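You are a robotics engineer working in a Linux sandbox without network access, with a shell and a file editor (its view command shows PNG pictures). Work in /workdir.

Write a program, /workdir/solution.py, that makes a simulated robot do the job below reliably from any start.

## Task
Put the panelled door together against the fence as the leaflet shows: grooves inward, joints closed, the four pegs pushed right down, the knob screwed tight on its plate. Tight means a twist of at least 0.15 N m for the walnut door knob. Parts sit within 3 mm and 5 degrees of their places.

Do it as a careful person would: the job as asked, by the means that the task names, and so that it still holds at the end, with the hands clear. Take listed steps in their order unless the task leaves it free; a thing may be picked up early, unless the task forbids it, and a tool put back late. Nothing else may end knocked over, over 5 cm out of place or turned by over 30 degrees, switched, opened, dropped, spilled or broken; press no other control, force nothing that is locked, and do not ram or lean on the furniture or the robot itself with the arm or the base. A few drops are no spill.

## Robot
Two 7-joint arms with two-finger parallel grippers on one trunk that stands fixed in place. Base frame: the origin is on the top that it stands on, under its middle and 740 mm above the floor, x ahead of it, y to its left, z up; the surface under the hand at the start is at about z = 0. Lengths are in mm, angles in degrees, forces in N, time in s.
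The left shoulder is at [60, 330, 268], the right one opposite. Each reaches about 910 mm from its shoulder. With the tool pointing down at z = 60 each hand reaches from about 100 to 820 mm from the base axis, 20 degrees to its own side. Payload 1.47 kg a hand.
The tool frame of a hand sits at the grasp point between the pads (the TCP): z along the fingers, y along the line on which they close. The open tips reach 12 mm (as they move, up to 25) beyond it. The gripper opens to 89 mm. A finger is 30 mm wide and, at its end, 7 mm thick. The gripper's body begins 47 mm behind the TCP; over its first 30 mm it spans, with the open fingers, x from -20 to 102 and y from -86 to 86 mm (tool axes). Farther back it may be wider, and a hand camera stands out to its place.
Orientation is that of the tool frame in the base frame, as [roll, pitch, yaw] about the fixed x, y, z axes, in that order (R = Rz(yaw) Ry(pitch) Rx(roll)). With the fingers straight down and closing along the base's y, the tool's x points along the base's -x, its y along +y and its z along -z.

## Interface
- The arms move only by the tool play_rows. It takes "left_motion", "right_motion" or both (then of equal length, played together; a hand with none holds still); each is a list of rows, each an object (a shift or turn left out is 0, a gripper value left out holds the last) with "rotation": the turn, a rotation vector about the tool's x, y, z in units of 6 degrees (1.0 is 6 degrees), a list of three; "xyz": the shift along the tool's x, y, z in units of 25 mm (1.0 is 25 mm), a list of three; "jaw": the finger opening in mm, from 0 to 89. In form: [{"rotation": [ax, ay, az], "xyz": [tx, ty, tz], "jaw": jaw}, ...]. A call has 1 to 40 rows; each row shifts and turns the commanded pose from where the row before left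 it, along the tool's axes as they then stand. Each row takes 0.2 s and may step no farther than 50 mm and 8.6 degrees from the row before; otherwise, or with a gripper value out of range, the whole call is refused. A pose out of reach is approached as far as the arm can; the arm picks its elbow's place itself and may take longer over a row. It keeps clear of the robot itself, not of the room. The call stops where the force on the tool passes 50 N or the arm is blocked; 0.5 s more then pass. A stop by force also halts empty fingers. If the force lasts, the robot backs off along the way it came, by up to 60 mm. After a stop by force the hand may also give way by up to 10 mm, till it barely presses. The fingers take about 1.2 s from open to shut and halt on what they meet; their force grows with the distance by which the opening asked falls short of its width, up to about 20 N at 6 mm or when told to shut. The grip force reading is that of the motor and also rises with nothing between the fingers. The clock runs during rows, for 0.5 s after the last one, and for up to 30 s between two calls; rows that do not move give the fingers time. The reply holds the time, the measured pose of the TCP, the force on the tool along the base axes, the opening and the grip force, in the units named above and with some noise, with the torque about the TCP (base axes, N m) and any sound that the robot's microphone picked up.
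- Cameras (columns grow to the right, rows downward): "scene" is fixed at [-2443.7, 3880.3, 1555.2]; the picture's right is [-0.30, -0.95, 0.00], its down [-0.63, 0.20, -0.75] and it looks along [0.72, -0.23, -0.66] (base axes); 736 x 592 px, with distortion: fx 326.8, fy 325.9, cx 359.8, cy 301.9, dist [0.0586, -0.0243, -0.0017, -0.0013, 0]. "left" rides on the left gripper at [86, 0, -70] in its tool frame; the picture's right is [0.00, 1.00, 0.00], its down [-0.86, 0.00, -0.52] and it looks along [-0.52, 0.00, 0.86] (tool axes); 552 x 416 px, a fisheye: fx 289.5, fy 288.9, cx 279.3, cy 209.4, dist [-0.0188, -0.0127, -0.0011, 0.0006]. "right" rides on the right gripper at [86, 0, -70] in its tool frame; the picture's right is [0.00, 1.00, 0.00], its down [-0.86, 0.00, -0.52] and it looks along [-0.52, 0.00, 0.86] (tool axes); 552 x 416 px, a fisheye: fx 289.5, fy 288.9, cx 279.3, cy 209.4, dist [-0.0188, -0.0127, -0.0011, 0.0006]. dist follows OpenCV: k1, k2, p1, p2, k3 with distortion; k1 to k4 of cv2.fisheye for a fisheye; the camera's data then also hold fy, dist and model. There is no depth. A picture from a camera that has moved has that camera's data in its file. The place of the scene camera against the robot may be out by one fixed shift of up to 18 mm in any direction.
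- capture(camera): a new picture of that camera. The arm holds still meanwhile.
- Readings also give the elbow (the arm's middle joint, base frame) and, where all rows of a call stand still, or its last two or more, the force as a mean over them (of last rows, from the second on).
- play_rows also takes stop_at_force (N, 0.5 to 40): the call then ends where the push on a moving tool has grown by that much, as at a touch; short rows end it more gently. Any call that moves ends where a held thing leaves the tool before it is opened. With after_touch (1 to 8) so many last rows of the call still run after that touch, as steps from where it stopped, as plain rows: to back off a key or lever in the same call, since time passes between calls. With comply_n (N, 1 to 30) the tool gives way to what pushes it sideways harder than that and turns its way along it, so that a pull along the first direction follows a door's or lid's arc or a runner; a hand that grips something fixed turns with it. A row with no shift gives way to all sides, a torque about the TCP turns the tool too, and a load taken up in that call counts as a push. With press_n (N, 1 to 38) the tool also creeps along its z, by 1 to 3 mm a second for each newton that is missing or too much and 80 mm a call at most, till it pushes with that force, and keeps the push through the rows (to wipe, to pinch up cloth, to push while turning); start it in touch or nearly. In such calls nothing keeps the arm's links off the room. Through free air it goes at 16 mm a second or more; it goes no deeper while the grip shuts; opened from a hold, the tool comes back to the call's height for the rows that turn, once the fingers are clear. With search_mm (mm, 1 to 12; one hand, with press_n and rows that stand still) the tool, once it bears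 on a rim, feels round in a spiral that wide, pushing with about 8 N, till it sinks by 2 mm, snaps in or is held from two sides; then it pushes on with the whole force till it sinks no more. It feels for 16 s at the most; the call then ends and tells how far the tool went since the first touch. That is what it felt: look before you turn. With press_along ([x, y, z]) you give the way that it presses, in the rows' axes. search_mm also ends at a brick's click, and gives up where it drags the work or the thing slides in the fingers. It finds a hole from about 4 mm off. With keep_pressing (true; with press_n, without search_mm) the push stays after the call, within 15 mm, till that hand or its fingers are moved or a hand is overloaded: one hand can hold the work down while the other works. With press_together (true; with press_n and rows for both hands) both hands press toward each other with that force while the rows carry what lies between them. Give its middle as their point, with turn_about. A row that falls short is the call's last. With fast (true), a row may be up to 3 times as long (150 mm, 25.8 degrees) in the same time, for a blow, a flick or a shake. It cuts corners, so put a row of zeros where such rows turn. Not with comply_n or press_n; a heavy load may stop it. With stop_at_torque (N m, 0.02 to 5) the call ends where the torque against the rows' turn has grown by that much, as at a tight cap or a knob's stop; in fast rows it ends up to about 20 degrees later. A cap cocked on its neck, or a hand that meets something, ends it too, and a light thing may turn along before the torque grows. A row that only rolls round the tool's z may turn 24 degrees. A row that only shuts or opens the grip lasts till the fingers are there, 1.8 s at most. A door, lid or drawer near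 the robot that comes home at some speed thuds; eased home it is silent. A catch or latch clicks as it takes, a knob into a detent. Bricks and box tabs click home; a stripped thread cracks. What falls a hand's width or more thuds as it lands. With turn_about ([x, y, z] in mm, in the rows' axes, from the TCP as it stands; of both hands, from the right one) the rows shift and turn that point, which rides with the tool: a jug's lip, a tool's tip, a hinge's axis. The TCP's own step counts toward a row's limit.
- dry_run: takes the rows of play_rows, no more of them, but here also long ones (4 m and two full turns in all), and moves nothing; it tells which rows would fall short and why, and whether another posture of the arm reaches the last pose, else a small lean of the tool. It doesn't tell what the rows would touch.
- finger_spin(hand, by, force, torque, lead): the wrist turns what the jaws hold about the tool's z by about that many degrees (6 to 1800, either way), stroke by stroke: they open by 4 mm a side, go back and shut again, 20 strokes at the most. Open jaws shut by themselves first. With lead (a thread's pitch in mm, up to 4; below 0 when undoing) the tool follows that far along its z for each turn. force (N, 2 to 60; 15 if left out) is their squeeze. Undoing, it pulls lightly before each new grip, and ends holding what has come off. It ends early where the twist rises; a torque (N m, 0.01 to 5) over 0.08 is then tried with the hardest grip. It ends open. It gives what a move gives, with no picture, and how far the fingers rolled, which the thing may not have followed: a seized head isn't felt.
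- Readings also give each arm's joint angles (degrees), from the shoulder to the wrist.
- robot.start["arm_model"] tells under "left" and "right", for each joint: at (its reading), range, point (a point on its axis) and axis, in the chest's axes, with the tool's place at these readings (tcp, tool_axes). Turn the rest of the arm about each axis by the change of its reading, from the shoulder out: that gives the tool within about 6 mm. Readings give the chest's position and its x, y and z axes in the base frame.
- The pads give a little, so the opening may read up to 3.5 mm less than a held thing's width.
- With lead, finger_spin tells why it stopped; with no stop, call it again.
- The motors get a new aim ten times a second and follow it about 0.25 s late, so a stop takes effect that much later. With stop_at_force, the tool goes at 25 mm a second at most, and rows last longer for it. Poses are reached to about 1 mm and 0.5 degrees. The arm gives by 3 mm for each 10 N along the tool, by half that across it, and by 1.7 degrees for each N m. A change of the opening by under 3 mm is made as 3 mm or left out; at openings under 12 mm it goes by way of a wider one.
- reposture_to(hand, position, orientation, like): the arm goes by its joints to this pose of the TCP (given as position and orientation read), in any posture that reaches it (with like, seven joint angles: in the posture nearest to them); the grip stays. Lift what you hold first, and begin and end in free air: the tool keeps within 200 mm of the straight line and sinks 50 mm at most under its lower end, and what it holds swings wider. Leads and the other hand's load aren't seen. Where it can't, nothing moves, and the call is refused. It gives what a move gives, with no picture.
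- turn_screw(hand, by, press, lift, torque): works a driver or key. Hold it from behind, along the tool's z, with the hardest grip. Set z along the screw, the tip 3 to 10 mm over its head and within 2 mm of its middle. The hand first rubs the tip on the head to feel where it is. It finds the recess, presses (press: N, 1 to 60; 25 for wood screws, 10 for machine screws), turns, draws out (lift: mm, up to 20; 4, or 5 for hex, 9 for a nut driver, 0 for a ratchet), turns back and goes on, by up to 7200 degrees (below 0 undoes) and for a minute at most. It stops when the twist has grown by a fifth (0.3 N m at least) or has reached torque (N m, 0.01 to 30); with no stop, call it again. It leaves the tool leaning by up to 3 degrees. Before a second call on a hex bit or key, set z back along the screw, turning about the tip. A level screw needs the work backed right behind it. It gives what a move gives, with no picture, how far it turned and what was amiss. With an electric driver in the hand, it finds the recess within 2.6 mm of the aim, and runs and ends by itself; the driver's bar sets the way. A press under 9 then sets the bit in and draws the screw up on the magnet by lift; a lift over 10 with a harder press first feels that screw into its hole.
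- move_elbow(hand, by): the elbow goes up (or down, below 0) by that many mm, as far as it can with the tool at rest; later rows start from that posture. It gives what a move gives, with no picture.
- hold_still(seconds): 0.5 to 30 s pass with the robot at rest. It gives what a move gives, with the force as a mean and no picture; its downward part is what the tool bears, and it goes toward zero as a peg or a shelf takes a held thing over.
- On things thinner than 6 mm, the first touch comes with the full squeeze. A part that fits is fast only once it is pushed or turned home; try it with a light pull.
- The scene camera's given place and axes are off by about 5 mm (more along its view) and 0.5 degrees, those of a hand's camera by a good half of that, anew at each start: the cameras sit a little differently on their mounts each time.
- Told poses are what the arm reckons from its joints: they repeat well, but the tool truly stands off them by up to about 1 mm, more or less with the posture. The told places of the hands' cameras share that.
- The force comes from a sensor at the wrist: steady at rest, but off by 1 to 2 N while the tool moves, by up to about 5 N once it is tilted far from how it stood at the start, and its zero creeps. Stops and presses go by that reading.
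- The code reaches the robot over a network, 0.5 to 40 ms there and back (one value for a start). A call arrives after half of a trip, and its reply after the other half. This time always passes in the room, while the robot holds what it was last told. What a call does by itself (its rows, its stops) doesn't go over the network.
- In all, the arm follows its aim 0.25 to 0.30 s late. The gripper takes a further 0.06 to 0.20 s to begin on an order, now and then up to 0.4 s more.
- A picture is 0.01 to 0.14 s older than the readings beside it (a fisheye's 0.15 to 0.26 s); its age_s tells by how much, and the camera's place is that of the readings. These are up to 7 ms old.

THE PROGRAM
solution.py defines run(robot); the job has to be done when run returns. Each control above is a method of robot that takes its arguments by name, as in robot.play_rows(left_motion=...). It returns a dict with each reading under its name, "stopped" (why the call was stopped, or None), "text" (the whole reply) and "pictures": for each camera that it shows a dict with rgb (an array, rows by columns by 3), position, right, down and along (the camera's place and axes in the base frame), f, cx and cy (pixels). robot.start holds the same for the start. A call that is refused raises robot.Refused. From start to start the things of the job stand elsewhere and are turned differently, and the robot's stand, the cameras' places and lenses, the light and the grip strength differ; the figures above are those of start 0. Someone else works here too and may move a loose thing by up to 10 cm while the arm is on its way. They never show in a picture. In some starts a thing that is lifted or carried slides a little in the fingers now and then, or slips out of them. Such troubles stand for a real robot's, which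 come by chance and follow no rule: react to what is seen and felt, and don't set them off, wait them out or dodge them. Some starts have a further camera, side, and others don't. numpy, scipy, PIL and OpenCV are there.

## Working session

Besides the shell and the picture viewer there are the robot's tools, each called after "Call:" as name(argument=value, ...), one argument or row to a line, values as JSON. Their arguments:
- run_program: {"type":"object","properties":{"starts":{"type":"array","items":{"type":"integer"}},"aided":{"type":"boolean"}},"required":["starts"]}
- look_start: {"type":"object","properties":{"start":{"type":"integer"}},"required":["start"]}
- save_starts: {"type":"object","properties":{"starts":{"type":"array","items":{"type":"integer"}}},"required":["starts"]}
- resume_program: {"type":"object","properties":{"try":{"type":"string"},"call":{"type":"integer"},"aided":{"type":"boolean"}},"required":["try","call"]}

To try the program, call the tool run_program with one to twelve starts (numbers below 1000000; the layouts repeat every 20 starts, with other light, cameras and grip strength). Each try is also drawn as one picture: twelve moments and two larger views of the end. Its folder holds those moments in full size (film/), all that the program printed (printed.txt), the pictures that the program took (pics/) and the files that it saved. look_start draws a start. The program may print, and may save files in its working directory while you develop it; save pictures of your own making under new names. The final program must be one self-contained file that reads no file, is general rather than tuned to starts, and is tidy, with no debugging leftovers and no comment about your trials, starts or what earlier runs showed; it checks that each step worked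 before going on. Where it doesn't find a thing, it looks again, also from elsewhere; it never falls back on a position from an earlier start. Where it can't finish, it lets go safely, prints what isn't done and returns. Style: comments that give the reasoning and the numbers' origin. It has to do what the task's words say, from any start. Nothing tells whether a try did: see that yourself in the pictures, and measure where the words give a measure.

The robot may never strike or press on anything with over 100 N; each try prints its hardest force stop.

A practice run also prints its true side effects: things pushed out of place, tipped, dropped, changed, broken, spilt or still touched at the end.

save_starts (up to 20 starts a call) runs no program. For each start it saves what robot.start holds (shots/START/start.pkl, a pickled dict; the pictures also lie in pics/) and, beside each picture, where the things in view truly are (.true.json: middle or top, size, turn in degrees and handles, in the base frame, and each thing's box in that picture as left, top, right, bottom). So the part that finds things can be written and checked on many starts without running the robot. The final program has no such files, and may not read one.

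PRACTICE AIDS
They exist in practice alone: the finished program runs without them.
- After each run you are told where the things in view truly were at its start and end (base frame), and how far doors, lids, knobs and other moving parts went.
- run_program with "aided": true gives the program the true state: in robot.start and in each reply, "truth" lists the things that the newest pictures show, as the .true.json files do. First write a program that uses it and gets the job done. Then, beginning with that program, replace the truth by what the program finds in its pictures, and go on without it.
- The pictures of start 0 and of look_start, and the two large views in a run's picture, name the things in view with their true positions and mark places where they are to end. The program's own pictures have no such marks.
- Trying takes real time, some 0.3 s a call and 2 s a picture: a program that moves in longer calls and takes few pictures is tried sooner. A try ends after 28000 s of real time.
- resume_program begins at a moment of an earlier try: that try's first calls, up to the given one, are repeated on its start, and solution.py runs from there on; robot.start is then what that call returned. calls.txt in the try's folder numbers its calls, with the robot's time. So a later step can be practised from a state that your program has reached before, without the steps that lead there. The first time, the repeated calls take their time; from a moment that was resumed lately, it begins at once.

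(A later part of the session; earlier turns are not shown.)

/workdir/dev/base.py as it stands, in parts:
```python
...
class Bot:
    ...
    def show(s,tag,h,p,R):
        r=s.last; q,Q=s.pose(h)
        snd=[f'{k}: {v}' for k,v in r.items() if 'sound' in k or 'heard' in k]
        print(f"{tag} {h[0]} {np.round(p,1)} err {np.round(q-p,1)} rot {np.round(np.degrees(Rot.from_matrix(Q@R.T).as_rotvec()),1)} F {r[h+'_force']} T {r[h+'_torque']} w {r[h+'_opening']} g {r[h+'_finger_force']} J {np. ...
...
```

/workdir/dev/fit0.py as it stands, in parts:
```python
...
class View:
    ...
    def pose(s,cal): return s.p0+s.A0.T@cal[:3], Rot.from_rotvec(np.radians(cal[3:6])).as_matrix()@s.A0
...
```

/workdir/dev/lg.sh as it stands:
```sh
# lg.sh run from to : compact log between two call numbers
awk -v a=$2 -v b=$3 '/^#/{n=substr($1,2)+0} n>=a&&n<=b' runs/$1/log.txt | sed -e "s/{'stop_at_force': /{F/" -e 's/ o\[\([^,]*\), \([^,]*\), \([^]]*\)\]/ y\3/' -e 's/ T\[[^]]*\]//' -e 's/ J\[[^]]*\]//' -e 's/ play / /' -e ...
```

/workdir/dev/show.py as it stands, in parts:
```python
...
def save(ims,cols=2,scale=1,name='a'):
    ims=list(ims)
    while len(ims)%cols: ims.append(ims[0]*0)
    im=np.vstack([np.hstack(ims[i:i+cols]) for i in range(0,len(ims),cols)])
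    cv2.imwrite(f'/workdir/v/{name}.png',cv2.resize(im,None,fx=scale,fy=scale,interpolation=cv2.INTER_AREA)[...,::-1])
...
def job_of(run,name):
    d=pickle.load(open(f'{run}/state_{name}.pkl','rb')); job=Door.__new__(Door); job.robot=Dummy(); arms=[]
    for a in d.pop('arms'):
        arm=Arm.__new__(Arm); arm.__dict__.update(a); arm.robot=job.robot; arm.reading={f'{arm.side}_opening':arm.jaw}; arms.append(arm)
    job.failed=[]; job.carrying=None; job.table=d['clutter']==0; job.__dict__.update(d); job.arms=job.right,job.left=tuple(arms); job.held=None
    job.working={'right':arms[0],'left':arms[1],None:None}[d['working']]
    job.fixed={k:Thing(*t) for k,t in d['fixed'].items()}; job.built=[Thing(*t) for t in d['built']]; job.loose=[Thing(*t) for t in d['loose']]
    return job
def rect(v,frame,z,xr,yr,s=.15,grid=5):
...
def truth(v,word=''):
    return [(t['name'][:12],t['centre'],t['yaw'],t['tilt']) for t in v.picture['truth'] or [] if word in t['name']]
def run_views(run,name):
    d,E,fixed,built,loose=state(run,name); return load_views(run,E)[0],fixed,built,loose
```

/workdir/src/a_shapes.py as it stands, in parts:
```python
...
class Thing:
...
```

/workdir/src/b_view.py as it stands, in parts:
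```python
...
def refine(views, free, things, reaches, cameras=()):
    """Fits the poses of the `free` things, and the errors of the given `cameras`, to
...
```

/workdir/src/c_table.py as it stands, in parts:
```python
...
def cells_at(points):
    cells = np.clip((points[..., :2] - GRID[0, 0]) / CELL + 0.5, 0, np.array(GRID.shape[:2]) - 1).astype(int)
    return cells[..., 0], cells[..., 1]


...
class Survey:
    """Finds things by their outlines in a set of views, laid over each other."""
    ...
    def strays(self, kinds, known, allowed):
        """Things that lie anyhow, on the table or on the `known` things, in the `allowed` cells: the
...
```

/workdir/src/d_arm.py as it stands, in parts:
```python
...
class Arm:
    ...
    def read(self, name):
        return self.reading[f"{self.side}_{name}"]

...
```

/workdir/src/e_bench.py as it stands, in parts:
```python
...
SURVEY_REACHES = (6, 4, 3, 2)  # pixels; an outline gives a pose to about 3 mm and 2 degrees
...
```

Call:
run_program(
  starts=[106,109,110,111,112,113,114,115,116,117,118,119],
  aided=true,
)

```text
start 106: the program ran to its end; ended at 1010 s after 454 calls; force stops 0; side effects: none; picture: runs/041_start106/film.png
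truly, at the start (base frame, mm): hinge stile middle [213.0, -86.0, 9.0], turned -5.0 degrees; knob stile middle [385.0, 124.0, 14.0], turned -1.0 degrees; end rail middle [278.0, 201.0, 9.0], turned 6.0 degrees; narrow rail middle [317.0, -177.0, 9.0], turned -20.0 degrees; end rail middle [392.0, 358.0, 9.0], turned 51.0 degrees; narrow rail middle [426.0, -299.0, 9.0], turned 78.0 degrees; maple panel middle [187.0, -293.0, 9.0], turned 0.0 degrees; maple panel middle [405.0, -469.0, 9.0], turned 2.0 degrees; maple panel middle [331.0, -673.0, 9.0], turned -74.0 degrees; walnut peg middle [458.0, 237.0, 23.0], turned -90.0 degrees; walnut peg middle [502.0, 237.0, 23.0], turned -90.0 degrees; walnut peg middle [458.0, 193.0, 23.0], turned -90.0 degrees; walnut peg middle [502.0, 193.0, 23.0], turned -90.0 degrees; brass knob plate middle [425.0, -560.0, 12.0], turned -90.0 degrees; walnut door knob middle [265.0, -361.0, 14.0], turned 167.0 degrees; door leaflet middle [628.0, -138.0, 133.0], turned -93.0 degrees
truly, at the end (base frame, mm): hinge stile middle [472.0, -159.0, 9.0], turned 90.0 degrees; knob stile middle [328.0, -160.0, 14.0], turned -90.0 degrees; end rail middle [400.0, -47.0, 9.0], turned -180.0 degrees; narrow rail middle [400.0, -195.0, 9.0], turned 180.0 degrees; end rail middle [400.0, -272.0, 9.0], turned 0.0 degrees; narrow rail middle [400.0, -123.0, 9.0], turned 0.0 degrees; maple panel middle [400.0, -87.0, 9.0], turned 1.0 degrees; maple panel middle [401.0, -159.0, 9.0], turned 0.0 degrees; maple panel middle [400.0, -231.0, 9.0], turned 0.0 degrees; walnut peg middle [468.0, -46.0, 19.0], turned -105.0 degrees; walnut peg middle [332.0, -273.0, 19.0], turned -76.0 degrees; walnut peg middle [468.0, -272.0, 19.0], turned -106.0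 degrees; walnut peg middle [332.0, -47.0, 19.0], turned -75.0 degrees; brass knob plate middle [326.0, -160.0, 20.0], turned -90.0 degrees; walnut door knob middle [325.0, -160.0, 36.0], turned -4.0 degrees; door leaflet middle [628.0, -138.0, 133.0], turned -93.0 degrees
The door is together.
real 1518

start 109: the program ran to its end; ended at 1056 s after 466 calls; force stops 0; side effects: none; picture: runs/041_start109/film.png
truly, at the start (base frame, mm): hinge stile middle [185.0, 125.0, 9.0], turned -10.0 degrees; knob stile middle [155.0, 237.0, 14.0], turned -177.0 degrees; end rail middle [215.0, -27.0, 9.0], turned 152.0 degrees; narrow rail middle [370.0, -444.0, 9.0], turned 97.0 degrees; end rail middle [265.0, 339.0, 9.0], turned 30.0 degrees; narrow rail middle [263.0, -153.0, 9.0], turned 160.0 degrees; maple panel middle [248.0, -347.0, 9.0], turned -178.0 degrees; maple panel middle [193.0, -458.0, 9.0], turned 9.0 degrees; maple panel middle [216.0, -639.0, 9.0], turned -45.0 degrees; walnut peg middle [408.0, 237.0, 23.0], turned -90.0 degrees; walnut peg middle [452.0, 237.0, 23.0], turned -90.0 degrees; walnut peg middle [408.0, 193.0, 23.0], turned -90.0 degrees; walnut peg middle [452.0, 193.0, 23.0], turned -90.0 degrees; brass knob plate middle [375.0, -560.0, 12.0], turned -90.0 degrees; walnut door knob middle [425.0, -362.0, 14.0], turned -25.0 degrees; door leaflet middle [587.0, -203.0, 133.0], turned -90.0 degrees
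truly, at the end (base frame, mm): hinge stile middle [422.0, -160.0, 9.0], turned 90.0 degrees; knob stile middle [278.0, -159.0, 14.0], turned -90.0 degrees; end rail middle [350.0, -47.0, 9.0], turned 180.0 degrees; narrow rail middle [350.0, -195.0, 9.0], turned -180.0 degrees; end rail middle [350.0, -273.0, 9.0], turned 0.0 degrees; narrow rail middle [350.0, -124.0, 9.0], turned -180.0 degrees; maple panel middle [350.0, -88.0, 9.0], turned -180.0 degrees; maple panel middle [350.0, -231.0, 9.0], turned 0.0 degrees; maple panel middle [350.0, -160.0, 9.0], turned 0.0 degrees; walnut peg middle [418.0, -46.0, 19.0], turned -75.0 degrees; walnut peg middle [282.0, -273.0, 19.0], turned -105.0 degrees; walnut peg middle [418.0, -273.0, 19.0], turned -105.0 degrees; walnut peg middle [282.0, -47.0, 19.0], turned -105.0 degrees; brass knob plate middle [275.0, -160.0, 20.0], turned -90.0 degrees; walnut door knob middle [275.0, -159.0, 36.0], turned 164.0 degrees; door leaflet middle [587.0, -203.0, 133.0], turned -90.0 degrees
Looking again: the narrow rail is not where it was.
  at call 142 step 3
The door is together.
real 1505

start 110: the program ran to its end; ended at 1498 s after 703 calls; force stops 0; side effects: none; picture: runs/041_start110/film.png
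truly, at the start (base frame, mm): hinge stile middle [426.0, 130.0, 9.0], turned -2.0 degrees; knob stile middle [375.0, 190.0, 14.0], turned -1.0 degrees; end rail middle [300.0, 35.0, 9.0], turned -19.0 degrees; narrow rail middle [416.0, -200.0, 9.0], turned 89.0 degrees; end rail middle [180.0, 217.0, 9.0], turned -76.0 degrees; narrow rail middle [368.0, -84.0, 9.0], turned -163.0 degrees; maple panel middle [305.0, -258.0, 9.0], turned -149.0 degrees; maple panel middle [321.0, -376.0, 9.0], turned -8.0 degrees; maple panel middle [198.0, -552.0, 9.0], turned -28.0 degrees; walnut peg middle [458.0, 287.0, 23.0], turned -90.0 degrees; walnut peg middle [502.0, 287.0, 23.0], turned -90.0 degrees; walnut peg middle [458.0, 243.0, 23.0], turned -90.0 degrees; walnut peg middle [502.0, 243.0, 23.0], turned -90.0 degrees; brass knob plate middle [425.0, -510.0, 12.0], turned -90.0 degrees; walnut door knob middle [439.0, -361.0, 14.0], turned -1.0 degrees; door leaflet middle [641.0, -153.0, 133.0], turned -88.0 degrees
truly, at the end (base frame, mm): hinge stile middle [472.0, -110.0, 9.0], turned 90.0 degrees; knob stile middle [328.0, -109.0, 14.0], turned -90.0 degrees; end rail middle [400.0, 4.0, 9.0], turned -180.0 degrees; narrow rail middle [400.0, -73.0, 9.0], turned -180.0 degrees; end rail middle [400.0, -222.0, 9.0], turned 0.0 degrees; narrow rail middle [400.0, -145.0, 9.0], turned 180.0 degrees; maple panel middle [400.0, -37.0, 9.0], turned 180.0 degrees; maple panel middle [400.0, -109.0, 9.0], turned 0.0 degrees; maple panel middle [400.0, -180.0, 9.0], turned 0.0 degrees; walnut peg middle [468.0, 3.0, 19.0], turned -135.0 degrees; walnut peg middle [332.0, 4.0, 19.0], turned -75.0 degrees; walnut peg middle [468.0, -223.0, 19.0], turned -135.0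 degrees; walnut peg middle [332.0, -222.0, 19.0], turned -75.0 degrees; brass knob plate middle [326.0, -109.0, 20.0], turned -89.0 degrees; walnut door knob middle [325.0, -109.0, 36.0], turned -166.0 degrees; door leaflet middle [641.0, -153.0, 133.0], turned -88.0 degrees
Looking again: the narrow rail is not where it was.
  at call 50 step 0
Looking again: the hinge stile has slipped out.
  at call 87 step 0
Looking again: the panel has slipped out.
  at call 184 step 2
Looking again: the panel lay askew.
  at call 229 step 2
Looking again: the panel lay askew.
  at call 273 step 2
Looking again: the panel lay askew.
  at call 318 step 2
Looking again: the panel lay askew.
  at call 361 step 2
The door is together.
real 2022

start 111: the program ran to its end; ended at 1081 s after 481 calls; force stops 0; side effects: none; picture: runs/041_start111/film.png
truly, at the start (base frame, mm): hinge stile middle [157.0, 80.0, 9.0], turned -100.0 degrees; knob stile middle [481.0, 178.0, 14.0], turned -9.0 degrees; end rail middle [253.0, 395.0, 9.0], turned -173.0 degrees; narrow rail middle [380.0, -249.0, 9.0], turned -5.0 degrees; end rail middle [615.0, 312.0, 9.0], turned 50.0 degrees; narrow rail middle [371.0, -75.0, 9.0], turned 62.0 degrees; maple panel middle [222.0, -246.0, 9.0], turned -35.0 degrees; maple panel middle [239.0, -408.0, 9.0], turned 13.0 degrees; maple panel middle [247.0, -535.0, 9.0], turned -5.0 degrees; walnut peg middle [458.0, 287.0, 23.0], turned -90.0 degrees; walnut peg middle [502.0, 287.0, 23.0], turned -90.0 degrees; walnut peg middle [458.0, 243.0, 23.0], turned -90.0 degrees; walnut peg middle [502.0, 243.0, 23.0], turned -90.0 degrees; brass knob plate middle [425.0, -510.0, 12.0], turned -90.0 degrees; walnut door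 knob middle [525.0, -447.0, 14.0], turned -22.0 degrees; door leaflet middle [632.0, -116.0, 133.0], turned -89.0 degrees
truly, at the end (base frame, mm): hinge stile middle [472.0, -110.0, 9.0], turned 90.0 degrees; knob stile middle [328.0, -110.0, 14.0], turned -90.0 degrees; end rail middle [400.0, -223.0, 9.0], turned 0.0 degrees; narrow rail middle [400.0, -146.0, 9.0], turned 0.0 degrees; end rail middle [400.0, 3.0, 9.0], turned -180.0 degrees; narrow rail middle [400.0, -75.0, 9.0], turned 0.0 degrees; maple panel middle [400.0, -39.0, 9.0], turned 0.0 degrees; maple panel middle [400.0, -182.0, 9.0], turned 0.0 degrees; maple panel middle [400.0, -110.0, 9.0], turned 0.0 degrees; walnut peg middle [468.0, 3.0, 19.0], turned -135.0 degrees; walnut peg middle [332.0, 3.0, 19.0], turned -78.0 degrees; walnut peg middle [468.0, -223.0, 19.0], turned -132.0 degrees; walnut peg middle [332.0, -223.0, 19.0], turned -75.0 degrees; brass knob plate middle [326.0, -109.0, 20.0], turned -90.0 degrees; walnut door knob middle [325.0, -110.0, 36.0], turned 170.0 degrees; door leaflet middle [632.0, -116.0, 133.0], turned -89.0 degrees
Looking again: the narrow rail is not where it was.
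  at call 50 step 0
The door is together.
real 1605

start 112: the program ran to its end; ended at 1132 s after 517 calls; force stops 0; side effects: none; picture: runs/041_start112/film.png
truly, at the start (base frame, mm): hinge stile middle [273.0, -167.0, 9.0], turned -156.0 degrees; knob stile middle [268.0, -4.0, 14.0], turned -15.0 degrees; end rail middle [641.0, 131.0, 9.0], turned -64.0 degrees; narrow rail middle [293.0, -356.0, 9.0], turned -38.0 degrees; end rail middle [349.0, 314.0, 9.0], turned -16.0 degrees; narrow rail middle [559.0, -536.0, 9.0], turned 29.0 degrees; maple panel middle [182.0, -361.0, 9.0], turned 100.0 degrees; maple panel middle [176.0, -531.0, 9.0], turned -16.0 degrees; maple panel middle [284.0, -638.0, 9.0], turned 12.0 degrees; walnut peg middle [458.0, 187.0, 23.0], turned -90.0 degrees; walnut peg middle [502.0, 187.0, 23.0], turned -90.0 degrees; walnut peg middle [458.0, 143.0, 23.0], turned -90.0 degrees; walnut peg middle [502.0, 143.0, 23.0], turned -90.0 degrees; brass knob plate middle [425.0, -610.0, 12.0], turned -90.0 degrees; walnut door knob middle [490.0, -442.0, 14.0], turned -76.0 degrees; door leaflet middle [635.0, -202.0, 133.0], turned -90.0 degrees
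truly, at the end (base frame, mm): hinge stile middle [472.0, -210.0, 9.0], turned 90.0 degrees; knob stile middle [328.0, -210.0, 14.0], turned -90.0 degrees; end rail middle [400.0, -97.0, 9.0], turned -180.0 degrees; narrow rail middle [400.0, -174.0, 9.0], turned 0.0 degrees; end rail middle [400.0, -323.0, 9.0], turned 0.0 degrees; narrow rail middle [400.0, -245.0, 9.0], turned 0.0 degrees; maple panel middle [400.0, -281.0, 9.0], turned 180.0 degrees; maple panel middle [400.0, -138.0, 9.0], turned 0.0 degrees; maple panel middle [400.0, -209.0, 9.0], turned 0.0 degrees; walnut peg middle [469.0, -323.0, 19.0], turned -75.0 degrees; walnut peg middle [332.0, -324.0, 19.0], turned -74.0 degrees; walnut peg middle [468.0, -97.0, 19.0], turned -105.0 degrees; walnut peg middle [332.0, -98.0, 19.0], turned -105.0 degrees; brass knob plate middle [326.0, -211.0, 20.0], turned -91.0 degrees; walnut door knob middle [325.0, -210.0, 36.0], turned 129.0 degrees; door leaflet middle [635.0, -202.0, 133.0], turned -90.0 degrees
Looking again: the narrow rail is not where it was.
  at call 149 step 3
The door is together.
real 1576

start 113: the program ran to its end; ended at 1029 s after 449 calls; force stops 0; side effects: none; picture: runs/041_start113/film.png
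truly, at the start (base frame, mm): hinge stile middle [295.0, -41.0, 9.0], turned -18.0 degrees; knob stile middle [592.0, 392.0, 14.0], turned 168.0 degrees; end rail middle [278.0, 111.0, 9.0], turned 162.0 degrees; narrow rail middle [582.0, -397.0, 9.0], turned 98.0 degrees; end rail middle [323.0, 365.0, 9.0], turned -25.0 degrees; narrow rail middle [402.0, -240.0, 9.0], turned 102.0 degrees; maple panel middle [278.0, -183.0, 9.0], turned -68.0 degrees; maple panel middle [192.0, -362.0, 9.0], turned 65.0 degrees; maple panel middle [197.0, -512.0, 9.0], turned -140.0 degrees; walnut peg middle [458.0, 287.0, 23.0], turned -90.0 degrees; walnut peg middle [502.0, 287.0, 23.0], turned -90.0 degrees; walnut peg middle [458.0, 243.0, 23.0], turned -90.0 degrees; walnut peg middle [502.0, 243.0, 23.0], turned -90.0 degrees; brass knob plate middle [425.0, -510.0, 12.0], turned -90.0 degrees; walnut door knob middle [456.0, -454.0, 14.0], turned -170.0 degrees; door leaflet middle [635.0, -69.0, 133.0], turned -91.0 degrees
truly, at the end (base frame, mm): hinge stile middle [472.0, -110.0, 9.0], turned 90.0 degrees; knob stile middle [328.0, -110.0, 14.0], turned -90.0 degrees; end rail middle [400.0, 3.0, 9.0], turned 180.0 degrees; narrow rail middle [400.0, -145.0, 9.0], turned 180.0 degrees; end rail middle [400.0, -223.0, 9.0], turned 0.0 degrees; narrow rail middle [400.0, -73.0, 9.0], turned 0.0 degrees; maple panel middle [400.0, -38.0, 9.0], turned 0.0 degrees; maple panel middle [400.0, -181.0, 9.0], turned 180.0 degrees; maple panel middle [400.0, -109.0, 9.0], turned 180.0 degrees; walnut peg middle [468.0, 3.0, 19.0], turned -135.0 degrees; walnut peg middle [332.0, 3.0, 19.0], turned -75.0 degrees; walnut peg middle [468.0, -222.0, 19.0], turned -105.0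 degrees; walnut peg middle [332.0, -223.0, 19.0], turned -105.0 degrees; brass knob plate middle [326.0, -110.0, 20.0], turned -90.0 degrees; walnut door knob middle [325.0, -110.0, 36.0], turned 20.0 degrees
The door is together.
real 1449

start 114: the program ran to its end; ended at 933 s after 496 calls; force stops 0; side effects: none; picture: runs/041_start114/film.png
truly, at the start (base frame, mm): hinge stile middle [406.0, 0.0, 9.0], turned -1.0 degrees; knob stile middle [425.0, 62.0, 14.0], turned 3.0 degrees; end rail middle [287.0, -108.0, 9.0], turned -45.0 degrees; narrow rail middle [433.0, -112.0, 9.0], turned -96.0 degrees; end rail middle [317.0, 229.0, 9.0], turned -12.0 degrees; narrow rail middle [344.0, -304.0, 9.0], turned -149.0 degrees; maple panel middle [223.0, -280.0, 9.0], turned 88.0 degrees; maple panel middle [174.0, -442.0, 9.0], turned -28.0 degrees; maple panel middle [300.0, -578.0, 9.0], turned 113.0 degrees; walnut peg middle [458.0, 187.0, 23.0], turned -90.0 degrees; walnut peg middle [502.0, 187.0, 23.0], turned -90.0 degrees; walnut peg middle [458.0, 143.0, 23.0], turned -90.0 degrees; walnut peg middle [502.0, 143.0, 23.0], turned -90.0 degrees; brass knob plate middle [425.0, -610.0, 12.0], turned -90.0 degrees; walnut door knob middle [426.0, -410.0, 14.0], turned -42.0 degrees; door leaflet middle [634.0, -257.0, 133.0], turned -88.0 degrees
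truly, at the end (base frame, mm): hinge stile middle [472.0, -210.0, 9.0], turned 90.0 degrees; knob stile middle [328.0, -211.0, 14.0], turned -90.0 degrees; end rail middle [400.0, -97.0, 9.0], turned -180.0 degrees; narrow rail middle [400.0, -246.0, 9.0], turned 180.0 degrees; end rail middle [400.0, -323.0, 9.0], turned 0.0 degrees; narrow rail middle [400.0, -174.0, 9.0], turned 180.0 degrees; maple panel middle [400.0, -138.0, 9.0], turned -180.0 degrees; maple panel middle [400.0, -282.0, 9.0], turned 0.0 degrees; maple panel middle [401.0, -211.0, 9.0], turned 180.0 degrees; walnut peg middle [468.0, -97.0, 19.0], turned -90.0 degrees; walnut peg middle [332.0, -98.0, 19.0], turned -91.0 degrees; brass knob plate middle [405.0, -524.0, 2.0], turned -93.0 degrees; walnut door knob middle [431.0, -420.0, 14.0], turned -44.0 degrees
Looking again: the narrow rail has slipped out.
  at call 54 step 0
Looking again: the plate has slipped out.
  at call 437 step 13
Stopped: cannot find: plate. Not done: plate, knob.
  at call 496 step 13
real 1296

start 115: the program ran to its end; ended at 1192 s after 548 calls; force stops 0; side effects: none; picture: runs/041_start115/film.png
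truly, at the start (base frame, mm): hinge stile middle [198.0, -29.0, 9.0], turned -2.0 degrees; knob stile middle [242.0, 164.0, 14.0], turned -11.0 degrees; end rail middle [310.0, 289.0, 9.0], turned -33.0 degrees; narrow rail middle [357.0, -170.0, 9.0], turned 146.0 degrees; end rail middle [580.0, 219.0, 9.0], turned -159.0 degrees; narrow rail middle [389.0, -339.0, 9.0], turned -89.0 degrees; maple panel middle [158.0, -155.0, 9.0], turned 76.0 degrees; maple panel middle [200.0, -312.0, 9.0], turned 115.0 degrees; maple panel middle [249.0, -424.0, 9.0], turned -3.0 degrees; walnut peg middle [408.0, 337.0, 23.0], turned -90.0 degrees; walnut peg middle [452.0, 337.0, 23.0], turned -90.0 degrees; walnut peg middle [408.0, 293.0, 23.0], turned -90.0 degrees; walnut peg middle [452.0, 293.0, 23.0], turned -90.0 degrees; brass knob plate middle [375.0, -460.0, 12.0], turned -90.0 degrees; walnut door knob middle [297.0, -331.0, 14.0], turned 38.0 degrees; door leaflet middle [595.0, -58.0, 133.0], turned -90.0 degrees
truly, at the end (base frame, mm): hinge stile middle [422.0, -60.0, 9.0], turned 90.0 degrees; knob stile middle [278.0, -60.0, 14.0], turned -90.0 degrees; end rail middle [350.0, 53.0, 9.0], turned 180.0 degrees; narrow rail middle [350.0, -25.0, 9.0], turned -180.0 degrees; end rail middle [350.0, -173.0, 9.0], turned 0.0 degrees; narrow rail middle [350.0, -96.0, 9.0], turned 0.0 degrees; maple panel middle [350.0, 11.0, 9.0], turned -180.0 degrees; maple panel middle [350.0, -132.0, 9.0], turned 180.0 degrees; maple panel middle [350.0, -60.0, 9.0], turned 0.0 degrees; walnut peg middle [418.0, 53.0, 19.0], turned -105.0 degrees; walnut peg middle [282.0, -173.0, 19.0], turned -74.0 degrees; walnut peg middle [418.0, -173.0, 19.0], turned -135.0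 degrees; walnut peg middle [282.0, 54.0, 19.0], turned -105.0 degrees; brass knob plate middle [276.0, -60.0, 20.0], turned -60.0 degrees; walnut door knob middle [275.0, -60.0, 36.0], turned -157.0 degrees; door leaflet middle [595.0, -58.0, 133.0], turned -90.0 degrees
Looking again: the panel has slipped out.
  at call 112 step 2
Looking again: the end rail is not where it was.
  at call 311 step 7
The door is together.
real 1642

start 116: the program ran to its end; ended at 1036 s after 454 calls; force stops 0; side effects: none; picture: runs/041_start116/film.png
truly, at the start (base frame, mm): hinge stile middle [337.0, 20.0, 9.0], turned 8.0 degrees; knob stile middle [256.0, 255.0, 14.0], turned -171.0 degrees; end rail middle [640.0, 113.0, 9.0], turned 35.0 degrees; narrow rail middle [415.0, -423.0, 9.0], turned 165.0 degrees; end rail middle [375.0, -136.0, 9.0], turned -15.0 degrees; narrow rail middle [376.0, -269.0, 9.0], turned 64.0 degrees; maple panel middle [202.0, -303.0, 9.0], turned 175.0 degrees; maple panel middle [261.0, -456.0, 9.0], turned 21.0 degrees; maple panel middle [309.0, -633.0, 9.0], turned -119.0 degrees; walnut peg middle [458.0, 187.0, 23.0], turned -90.0 degrees; walnut peg middle [502.0, 187.0, 23.0], turned -90.0 degrees; walnut peg middle [458.0, 143.0, 23.0], turned -90.0 degrees; walnut peg middle [502.0, 143.0, 23.0], turned -90.0 degrees; brass knob plate middle [425.0, -610.0, 12.0], turned -90.0 degrees; walnut door knob middle [511.0, -421.0, 14.0], turned 165.0 degrees; door leaflet middle [641.0, -216.0, 133.0], turned -90.0 degrees
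truly, at the end (base frame, mm): hinge stile middle [472.0, -210.0, 9.0], turned 90.0 degrees; knob stile middle [328.0, -210.0, 14.0], turned -90.0 degrees; end rail middle [400.0, -97.0, 9.0], turned 180.0 degrees; narrow rail middle [400.0, -174.0, 9.0], turned 180.0 degrees; end rail middle [400.0, -323.0, 9.0], turned 0.0 degrees; narrow rail middle [400.0, -245.0, 9.0], turned 0.0 degrees; maple panel middle [400.0, -138.0, 9.0], turned -180.0 degrees; maple panel middle [400.0, -209.0, 9.0], turned 0.0 degrees; maple panel middle [400.0, -280.0, 9.0], turned 0.0 degrees; walnut peg middle [468.0, -323.0, 19.0], turned -105.0 degrees; walnut peg middle [332.0, -323.0, 19.0], turned -75.0 degrees; walnut peg middle [468.0, -97.0, 19.0], turned -105.0 degrees; walnut peg middle [332.0, -97.0, 19.0], turned -75.0 degrees; brass knob plate middle [326.0, -211.0, 20.0], turned -89.0 degrees; walnut door knob middle [325.0, -210.0, 36.0], turned -6.0 degrees; narrow plane iron middle [350.0, 550.0, 17.0], turned -90.0 degrees
The door is together.
real 1485

start 117: the program ran to its end; ended at 1392 s after 634 calls; force stops 0; side effects: none; picture: runs/041_start117/film.png
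truly, at the start (base frame, mm): hinge stile middle [234.0, -12.0, 9.0], turned 4.0 degrees; knob stile middle [406.0, 75.0, 14.0], turned 1.0 degrees; end rail middle [257.0, -214.0, 9.0], turned 35.0 degrees; narrow rail middle [218.0, -96.0, 9.0], turned 169.0 degrees; end rail middle [268.0, 268.0, 9.0], turned -28.0 degrees; narrow rail middle [372.0, -716.0, 9.0], turned 153.0 degrees; maple panel middle [253.0, -333.0, 9.0], turned 15.0 degrees; maple panel middle [212.0, -476.0, 9.0], turned -164.0 degrees; maple panel middle [97.0, -648.0, 9.0], turned 32.0 degrees; walnut peg middle [358.0, 187.0, 23.0], turned -90.0 degrees; walnut peg middle [402.0, 187.0, 23.0], turned -90.0 degrees; walnut peg middle [358.0, 143.0, 23.0], turned -90.0 degrees; walnut peg middle [402.0, 143.0, 23.0], turned -90.0 degrees; brass knob plate middle [325.0, -610.0, 12.0], turned -90.0 degrees; walnut door knob middle [322.0, -485.0, 14.0], turned 33.0 degrees; door leaflet middle [537.0, -241.0, 133.0], turned -90.0 degrees
truly, at the end (base frame, mm): hinge stile middle [372.0, -210.0, 9.0], turned 90.0 degrees; knob stile middle [228.0, -210.0, 14.0], turned -90.0 degrees; end rail middle [300.0, -97.0, 9.0], turned 180.0 degrees; narrow rail middle [300.0, -174.0, 9.0], turned 0.0 degrees; end rail middle [300.0, -323.0, 9.0], turned 0.0 degrees; narrow rail middle [300.0, -245.0, 9.0], turned 0.0 degrees; maple panel middle [300.0, -138.0, 9.0], turned 180.0 degrees; maple panel middle [301.0, -281.0, 9.0], turned 180.0 degrees; maple panel middle [301.0, -209.0, 9.0], turned 0.0 degrees; walnut peg middle [368.0, -97.0, 19.0], turned -77.0 degrees; walnut peg middle [232.0, -322.0, 19.0], turned -105.0 degrees; walnut peg middle [368.0, -323.0, 19.0], turned -91.0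 degrees; walnut peg middle [232.0, -96.0, 19.0], turned -94.0 degrees; brass knob plate middle [225.0, -210.0, 20.0], turned -99.0 degrees; walnut door knob middle [225.0, -210.0, 36.0], turned -162.0 degrees; door leaflet middle [537.0, -241.0, 133.0], turned -90.0 degrees
Looking again: the end rail is not in the fingers.
  at call 45 step 0
While letting go: the end rail has slipped out.
Looking again: no clear way for the hand.
  at call 67 step 0
Looking again: the hinge stile is not where it was.
  at call 133 step 0
Looking again: the panel has slipped out.
  at call 220 step 2
The door is together.
real 1800

start 118: the program ran to its end; ended at 1335 s after 634 calls; force stops 0; side effects: none; picture: runs/041_start118/film.png
truly, at the start (base frame, mm): hinge stile middle [137.0, -161.0, 9.0], turned -157.0 degrees; knob stile middle [183.0, 95.0, 14.0], turned 69.0 degrees; end rail middle [351.0, -10.0, 9.0], turned 78.0 degrees; narrow rail middle [366.0, -196.0, 9.0], turned -87.0 degrees; end rail middle [227.0, 299.0, 9.0], turned -179.0 degrees; narrow rail middle [475.0, -331.0, 9.0], turned 176.0 degrees; maple panel middle [246.0, -292.0, 9.0], turned -2.0 degrees; maple panel middle [255.0, -370.0, 9.0], turned 0.0 degrees; maple panel middle [258.0, -479.0, 9.0], turned -161.0 degrees; walnut peg middle [408.0, 337.0, 23.0], turned -90.0 degrees; walnut peg middle [452.0, 337.0, 23.0], turned -90.0 degrees; walnut peg middle [408.0, 293.0, 23.0], turned -90.0 degrees; walnut peg middle [452.0, 293.0, 23.0], turned -90.0 degrees; brass knob plate middle [375.0, -460.0, 12.0], turned -90.0 degrees; walnut door knob middle [418.0, -390.0, 14.0], turned 155.0 degrees; door leaflet middle [578.0, -38.0, 133.0], turned -88.0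 degrees
truly, at the end (base frame, mm): hinge stile middle [422.0, -60.0, 9.0], turned 90.0 degrees; knob stile middle [278.0, -61.0, 14.0], turned -90.0 degrees; end rail middle [350.0, 53.0, 9.0], turned 180.0 degrees; narrow rail middle [350.0, -25.0, 9.0], turned 180.0 degrees; end rail middle [350.0, -173.0, 9.0], turned 0.0 degrees; narrow rail middle [350.0, -96.0, 9.0], turned 180.0 degrees; maple panel middle [350.0, 11.0, 9.0], turned 0.0 degrees; maple panel middle [350.0, -132.0, 9.0], turned 0.0 degrees; maple panel middle [350.0, -61.0, 9.0], turned 180.0 degrees; walnut peg middle [418.0, 53.0, 19.0], turned -135.0 degrees; walnut peg middle [282.0, -173.0, 19.0], turned -75.0 degrees; walnut peg middle [418.0, -173.0, 19.0], turned -135.0 degrees; walnut peg middle [282.0, 53.0, 19.0], turned -75.0 degrees; brass knob plate middle [276.0, -61.0, 20.0], turned -60.0 degrees; walnut door knob middle [275.0, -61.0, 36.0], turned -55.0 degrees; door leaflet middle [578.0, -38.0, 133.0], turned -88.0 degrees
Looking again: the end rail has slipped out.
  at call 44 step 0
Looking again: the end rail has slipped out.
  at call 146 step 1
Looking again: the panel has slipped out.
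  at call 328 step 6
Looking again: the move was stopped: the arm falls short.
  at call 380 step 7
The door is together.
real 1757

start 119: the program ran to its end; ended at 997 s after 427 calls; force stops 0; side effects: none; picture: runs/041_start119/film.png
truly, at the start (base frame, mm): hinge stile middle [368.0, 61.0, 9.0], turned 5.0 degrees; knob stile middle [353.0, 164.0, 14.0], turned 2.0 degrees; end rail middle [335.0, 241.0, 9.0], turned -15.0 degrees; narrow rail middle [400.0, -116.0, 9.0], turned 38.0 degrees; end rail middle [403.0, 387.0, 9.0], turned 77.0 degrees; narrow rail middle [546.0, -444.0, 9.0], turned 60.0 degrees; maple panel middle [202.0, -248.0, 9.0], turned -104.0 degrees; maple panel middle [318.0, -449.0, 9.0], turned 38.0 degrees; maple panel middle [368.0, -624.0, 9.0], turned -175.0 degrees; walnut peg middle [458.0, 287.0, 23.0], turned -90.0 degrees; walnut peg middle [502.0, 287.0, 23.0], turned -90.0 degrees; walnut peg middle [458.0, 243.0, 23.0], turned -90.0 degrees; walnut peg middle [502.0, 243.0, 23.0], turned -90.0 degrees; brass knob plate middle [425.0, -510.0, 12.0], turned -90.0 degrees; walnut door knob middle [437.0, -418.0, 14.0], turned 75.0 degrees; door leaflet middle [631.0, -149.0, 133.0], turned -94.0 degrees
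truly, at the end (base frame, mm): hinge stile middle [472.0, -110.0, 9.0], turned 90.0 degrees; knob stile middle [328.0, -113.0, 14.0], turned -90.0 degrees; end rail middle [400.0, 1.0, 9.0], turned -179.0 degrees; narrow rail middle [400.0, -76.0, 9.0], turned 0.0 degrees; end rail middle [400.0, -224.0, 9.0], turned 1.0 degrees; narrow rail middle [400.0, -147.0, 9.0], turned -179.0 degrees; maple panel middle [400.0, -40.0, 9.0], turned 0.0 degrees; maple panel middle [400.0, -111.0, 9.0], turned 1.0 degrees; maple panel middle [400.0, -182.0, 9.0], turned -180.0 degrees; walnut peg middle [468.0, 2.0, 19.0], turned -135.0 degrees; walnut peg middle [332.0, 1.0, 19.0], turned -75.0 degrees; walnut peg middle [468.0, -223.0, 19.0], turned -135.0 degrees; walnut peg middle [332.0, -226.0, 19.0], turned -75.0 degrees; brass knob plate middle [325.0, -113.0, 20.0], turned -90.0 degrees; walnut door knob middle [325.0, -113.0, 36.0], turned -95.0 degrees; door leaflet middle [631.0, -149.0, 133.0], turned -94.0 degrees
The door is together.
real 1515
```

```bash
cd /workdir; W=170 bash dev/lg.sh 041_start114 428 500 x | grep -v '^#.* cap ' | grep -v ' move ' | head -90
```

```text
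#428 r t821.4 p[331.3,-324.7,74.8] y30.0 F[0.4,0.1,-0.1] w19.8 g0.0 
> press_top peg[ 331.5 -324.9 360. ] 25
#429 r t823.0 p[331.7,-325.0,87.3] y30.0 F[0.4,0.2,-0.1] w0.0 g20.3 
#430 r {F25.0} t827.1 p[333.2,-324.9,62.1] y29.9 F[-3.3,-0.1,13.3] w0.0 g19.2 
#431 r t828.5 p[331.7,-325.0,87.6] y30.0 F[0.5,0.4,0.0] w0.0 g20.1 
=== state 13 after call 431
> plate
> take plate[ 424.1 -610.4 -0.4]z10 G(right,0.0,180)
#432 r t831.4 p[425.0,-610.1,75.3] y-0.1 F[0.4,0.4,0.2] w36.1 g0.0 
< plate[ 424.6 -610. -0.4]z10
> seize plate[ 424.6 -610. -0.4]z10 G(right,0.0,180)
#434 r {F8.0} t833.8 p[425.0,-610.2,36.0] y-0.6 F[0.5,0.5,0.2] w36.1 g0.0 
#435 r t834.9 p[425.0,-610.2,36.0] y-0.2 F[0.4,0.3,0.4] w25.8 g24.6 
#436 r t835.9 p[425.1,-609.5,67.8] y-0.1 F[0.4,0.2,-0.1] w25.8 g24.8 
#437 r t837.3 p[382.3,-440.9,67.5] y-0.2 F[0.3,0.0,0.0] w0.0 g20.2 stopped in row 5 (right hand): the held thing left the tool; the commanded pose is now the measured one
RETRY the plate has slipped out build>step>plate>hold_over>travel>follow
> let_go
#438 r t838.4 p[382.3,-440.9,67.8] y-0.2 F[0.4,0.1,0.1] w8.0 g0.1 
#439 r t839.6 p[382.4,-441.1,92.9] y-0.2 F[0.5,0.3,-0.1] w8.0 g0.0 
=== state r439 after call 439
> survey
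#440 r t843.0 p[388.8,-242.2,319.8] y15.0 F[0.4,0.3,0.1] w8.0 g0.0 
#441 r t844.3 p[399.8,-169.4,319.7] y-0.2 F[0.4,0.2,0.2] w77.5 g0.0 
#443 r t846.3 p[422.0,-432.8,319.7] y5.3 F[0.5,0.3,0.1] w88.9 g0.0 
#445 r t849.2 p[440.5,-651.3,319.9] y10.3 F[0.5,0.2,0.1] w88.9 g0.0 
#447 r t852.0 p[460.6,-650.7,320.5] y84.4 F[0.5,0.2,0.3] w88.9 g0.1 
#449 r t854.4 p[445.9,-330.6,319.9] y23.1 F[0.6,-0.1,0.2] w88.9 g0.0 
#450 r t855.9 p[440.1,-210.5,320.7] y0.1 F[0.5,0.3,0.2] w88.9 g0.1 
#452 r t858.9 p[370.1,-351.0,320.4] y-79.9 F[0.5,0.4,0.2] w88.9 g0.1 
#454 r t861.5 p[388.1,-418.2,430.0] y-15.3 F[0.6,0.4,0.3] w88.9 g0.1 
#455 l t864.0 p[440.1,79.0,319.2] y0.3 F[-1.2,0.8,-0.2] w88.9 g0.0 
#457 l t867.8 p[469.7,129.6,319.8] y-110.1 F[-1.0,0.7,-0.2] w88.9 g0.2 
> identify ..
> find_fallen ..
 built 13 knob[ 430.6 -420.4 -0.1]
#459 l t873.9 p[388.5,417.8,429.2] y15.0 F[-1.1,0.7,-0.4] w88.9 g0.1 
#460 r t876.5 p[349.6,-110.3,319.4] y-39.9 F[0.2,0.3,0.3] w88.9 g0.0 
#462 r t878.0 p[367.9,-329.3,319.2] y-35.6 F[0.3,0.2,0.2] w88.9 g0.1 
#463 r t880.2 p[390.6,-591.2,319.3] y-29.9 F[0.4,0.1,0.0] w88.9 g0.1 
#465 r t883.4 p[410.6,-590.6,319.0] y60.1 F[0.1,0.1,0.0] w88.9 g0.0 
#467 r t885.3 p[397.8,-333.7,318.8] y1.6 F[0.2,0.2,-0.1] w88.9 g0.0 
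#468 r t887.3 p[390.1,-151.1,318.5] y-40.2 F[0.3,0.1,0.1] w88.9 g0.1 
#470 r t890.1 p[320.0,-291.0,319.4] y-114.1 F[0.3,0.3,0.1] w88.9 g0.0 
#472 r t893.4 p[388.9,-417.7,430.5] y-15.0 F[0.2,0.4,-0.1] w88.9 g0.1 
#473 l t895.8 p[389.4,139.1,318.7] y-40.1 F[-1.2,1.2,-0.4] w88.9 g0.0 
#475 l t899.4 p[419.8,189.2,320.6] y-144.4 F[-1.1,1.0,-0.3] w88.9 g0.0 
> identify ..
> find_fallen ..
 built 13 knob[ 430.7 -420.4 -0.1]
#477 l t908.1 p[389.0,418.4,431.2] y15.3 F[-1.1,1.0,-0.5] w88.9 g0.2 
#478 r t910.7 p[369.9,-219.7,319.3] y40.2 F[0.2,0.5,0.0] w88.9 g0.1 
#480 r t912.3 p[388.0,-439.3,319.9] y44.4 F[0.1,0.6,0.0] w88.9 g0.1 
#482 r t915.7 p[410.0,-701.1,320.2] y50.1 F[0.1,0.3,0.1] w88.9 g0.1 
#484 r t917.5 p[429.9,-700.9,320.5] y77.9 F[0.1,0.3,0.2] w88.9 g0.0 
#486 r t919.8 p[416.5,-392.6,319.5] y51.3 F[0.2,0.4,0.1] w88.9 g0.0 
#487 r t921.4 p[411.2,-261.0,319.4] y40.0 F[0.1,0.3,-0.1] w88.9 g0.1 
#489 r t924.4 p[340.7,-401.0,319.5] y-40.2 F[0.2,0.3,0.0] w88.9 g0.0 
#491 r t926.0 p[388.0,-417.7,430.2] y-15.1 F[0.2,0.2,-0.2] w88.9 g0.0 
#492 l t927.7 p[401.3,183.9,363.7] y30.0 F[-1.2,1.2,-0.4] w88.9 g0.1 
#493 l t929.4 p[410.0,28.5,319.4] y39.9 F[-1.3,1.1,-0.5] w88.9 g0.2 
#495 l t933.2 p[440.3,79.1,319.4] y-70.0 F[-1.2,0.8,-0.5] w88.9 g0.1 
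> identify ..
> find_fallen ..
 built 13 knob[ 430.8 -420.3 -0.1]
RETRY cannot find: plate run>build>survey
> let_go
=== state r496 after call 496
```

```bash
cd /workdir; W=150 bash dev/lg.sh 041_start119 412 430 x; W=170 bash dev/lg.sh 041_start118 372 382
```

```text
#412 fing r {'by': 1800,'lead': 1.0,'torque': 0.22} t947.2 p[321.8,-112.8,58.8] y-120.7 F[0.4,0.2,0.4] w40.8 g0.0 {'fingers rolled': 900.0,'strokes': 
#413 fing r {'by': 1800,'lead': 1.0,'torque': 0.22} t970.4 p[322.2,-112.7,59.3] y71.1 F[0.7,0.2,0.1] w40.8 g0.1 the twist at the wrist rose to the tor
#414 r t971.2 p[322.2,-112.7,59.3] y71.1 F[0.8,0.3,0.1] w40.8 g0.0 
#415 r t972.4 p[322.3,-113.0,84.8] y71.0 F[0.3,0.2,0.4] w40.8 g0.1 
> press_top knob[ 325.2 -110.1 29.8]z23 10
#416 r t974.1 p[324.9,-109.6,98.6] y71.0 F[0.5,0.1,0.1] w0.0 g17.4 
#417 r {F10.0} t977.7 p[325.1,-109.0,73.7] y71.1 F[0.4,-0.1,0.9] w0.0 g16.7 stopped in row 15 (right hand): the force on the tool changed by as much a
#418 r t979.1 p[325.2,-110.5,99.1] y71.0 F[0.6,-0.1,0.4] w0.0 g16.4 
=== state 15 after call 418
> square_up
> inspect 8 knob stile[ 328.2 -110.6 -90.1] ..
#419 r t982.4 p[353.8,-109.9,95.2] y-0.1 F[0.6,-0.1,0.4] w60.0 g0.0 
#420 cap right -> pic 68
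< knob stile[ 325.3 -112.4 -88.9]
 off 8 [-1.03 -0.11 1.18]
> push [ 307.26 -112.33 -0.06] 9.42282193301557 12 70
#421 r t984.6 p[286.8,-112.7,68.4] y-0.1 F[0.8,0.0,0.4] w70.0 g0.2 
#422 r {F8.0} t987.2 p[286.9,-112.4,21.8] y-0.1 F[0.5,0.0,0.6] w70.0 g0.1 
#423 r {F12.0} t989.8 p[295.1,-113.1,20.8] y0.1 F[-0.1,0.4,0.2] w70.0 g0.1 stopped in row 10 (right hand): the force on the tool changed by as much as
#424 r t991.6 p[287.3,-111.6,69.6] y-0.1 F[0.9,0.3,0.1] w70.0 g0.1 
> inspect 8 knob stile[ 328.1 -112.4 -90.1] ..
#425 r t993.5 p[352.5,-112.3,95.5] y-0.2 F[0.7,0.2,0.1] w60.0 g0.0 
#426 cap right -> pic 69
< knob stile[ 328. -112.3 -90.1]
 off 8 [-0.18 -0.2 -0.05]
#427 r t996.6 p[387.9,-242.9,320.1] y15.0 F[0.5,0.0,0.1] w60.0 g0.0 
#372 r {F8.0} t723.2 p[265.9,-132.1,27.8] y-0.1 F[0.1,-0.3,0.4] w29.5 g0.0 e[71,-321,565] 
#373 r {F10.0} t725.5 p[274.7,-132.3,27.4] y-0.1 F[-0.1,-0.4,0.5] w29.5 g0.0 e[74,-318,564] 
#374 r t727.3 p[265.8,-132.5,75.1] y-0.1 F[-0.1,-0.3,0.4] w29.5 g0.1 e[26,-364,562] 
> inspect 6 panel[ 348.2 -132.5 179.8] ..
#375 r t729.4 p[370.4,-132.8,95.2] y-0.1 F[0.1,-0.4,0.4] w59.5 g0.1 e[80,-322,565] 
#376 cap right -> pic 72
< panel[ 347.4 -132.2 179.6]
 off 6 [-1.02 -0.06 -0.16]
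=== state 7 after call 376
> fit 7
> find_groove end rail[226.8 299.4 0.9]
#377 r t732.5 p[272.9,191.2,72.2] y60.5 F[0.0,-0.4,0.5] w88.8 g0.1 e[148,-165,499] 
#378 r t734.2 p[225.7,353.3,72.8] y90.9 F[0.1,-0.4,0.5] w88.8 g0.0 e[145,-62,367] 
#379 cap right -> pic 73
< end rail[225.6 297.8 0.9]
> bring end rail[225.6 297.8 180.9] ..
> take end rail[225.6 297.8 180.9] G(right,-18.0,180)
#380 r t735.8 p[219.2,325.8,72.2] y90.9 F[0.1,-0.3,0.4] w46.5 g0.0 e[149,-84,409] 
RETRY the move was stopped: the arm falls short build>step>fit>bring>fetch>take>travel>follow
> let_go
=== state r380 after call 380
> survey
#381 r t738.9 p[351.5,-120.2,73.5] y31.4 F[0.1,-0.2,0.3] w46.5 g0.1 e[85,-312,563] 
#382 r t741.8 p[388.2,-241.1,321.8] y15.1 F[0.0,-0.4,0.5] w46.5 g0.1 e[-16,-376,551] 
```

```bash
cd /workdir; cat dev/offline.py; cat > v/t114.py <<'E'
exec(open('/workdir/dev/show.py').read())
run='runs/041_start114'
V,fixed,built,loose=run_views(run,'r496')
W=[v for v in V if 440<v.picture['n']<460]
print([ (v.picture['n'],truth(v,'plate')) for v in W])
job=job_of(run,'r496'); S=Survey(W)
import itertools
for s in itertools.islice(S.strays(['plate'],job.things,job.table),6):
    p0=s.pose.copy(); print(p0,s.z,refine(W,[s],job.things+[s],SURVEY_REACHES),s.pose)
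t=Thing('plate',[405,-524,0]); print(refine(W,[t],job.things+[t],SURVEY_REACHES),t.pose, job.table[cells_at(t.pose)])
save([rect(v,[0,0,0],4.5,(370,450),(-570,-480),s=.25,grid=0) for v in W],cols=4)
E
python3 v/t114.py
```

```text
# loads the final-style sources for offline tests
import glob,pickle,time,sys
for f in sorted(glob.glob('/workdir/src/*.py')): exec(compile(open(f).read(),f,'exec'))
np.set_printoptions(precision=2,suppress=True,linewidth=200)
sys.path.insert(0,'/workdir')
from plot_layouts import things as layout_things
KIND={'maple panel':'panel','walnut peg':'peg','brass knob plate':'plate','walnut door knob':'knob','door leaflet':'leaflet'}
def true_things(T):
    out=[]
    for t in T:
        k=KIND.get(t['name'],t['name'])
        if k in SHAPES: out.append(Thing(k,[*t['centre'][:2],t['yaw']+(90 if k=='leaflet' else 0)],z=t['foot_top_z'][0]))
    return out
def layout(s):
    T=true_things(layout_things(s%20)); p=[t for t in T if t.kind=='plate'][0].pose
    return T+[Thing('fence',[p[0]+65,p[1]+400,0]),Thing('peg block',[p[0]+55,p[1]+775,0])]
def load_views(run,errors=None):
    errors=errors or {'left':np.zeros(6),'right':np.zeros(6)}; V=[]
    for p in pickle.load(open(run+'/pics.pkl','rb')):
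        h=p['hand']; r=p['reading']; a=Arm.__new__(Arm); a.side=h; a.reading=r; a.pose=np.zeros(6)
        v=View(p,errors[h],a.measured(),r[h+'_opening']); v.hand=h; v.tool=a.measured(); V.append(v)
    return V,errors
[(442, [('brass knob p', [405.0, -524.0, 2.0], -93.0, 0)]), (446, [('brass knob p', [405.0, -524.0, 2.0], -93.0, 0)]), (448, [('brass knob p', [405.0, -524.0, 2.0], -93.0, 0)]), (451, [('brass knob p', [405.0, -524.0, 2.0], -93.0, 0)]), (453, [('brass knob p', [405.0, -524.0, 2.0], -93.0, 0)]), (456, [('brass knob p', [405.0, -524.0, 2.0], -93.0, 0)]), (458, [('brass knob p', [405.0, -524.0, 2.0], -93.0, 0)])]
[np.float64(0.8866666666666667)] [ 405.17 -524.44    0.  ] 1
```

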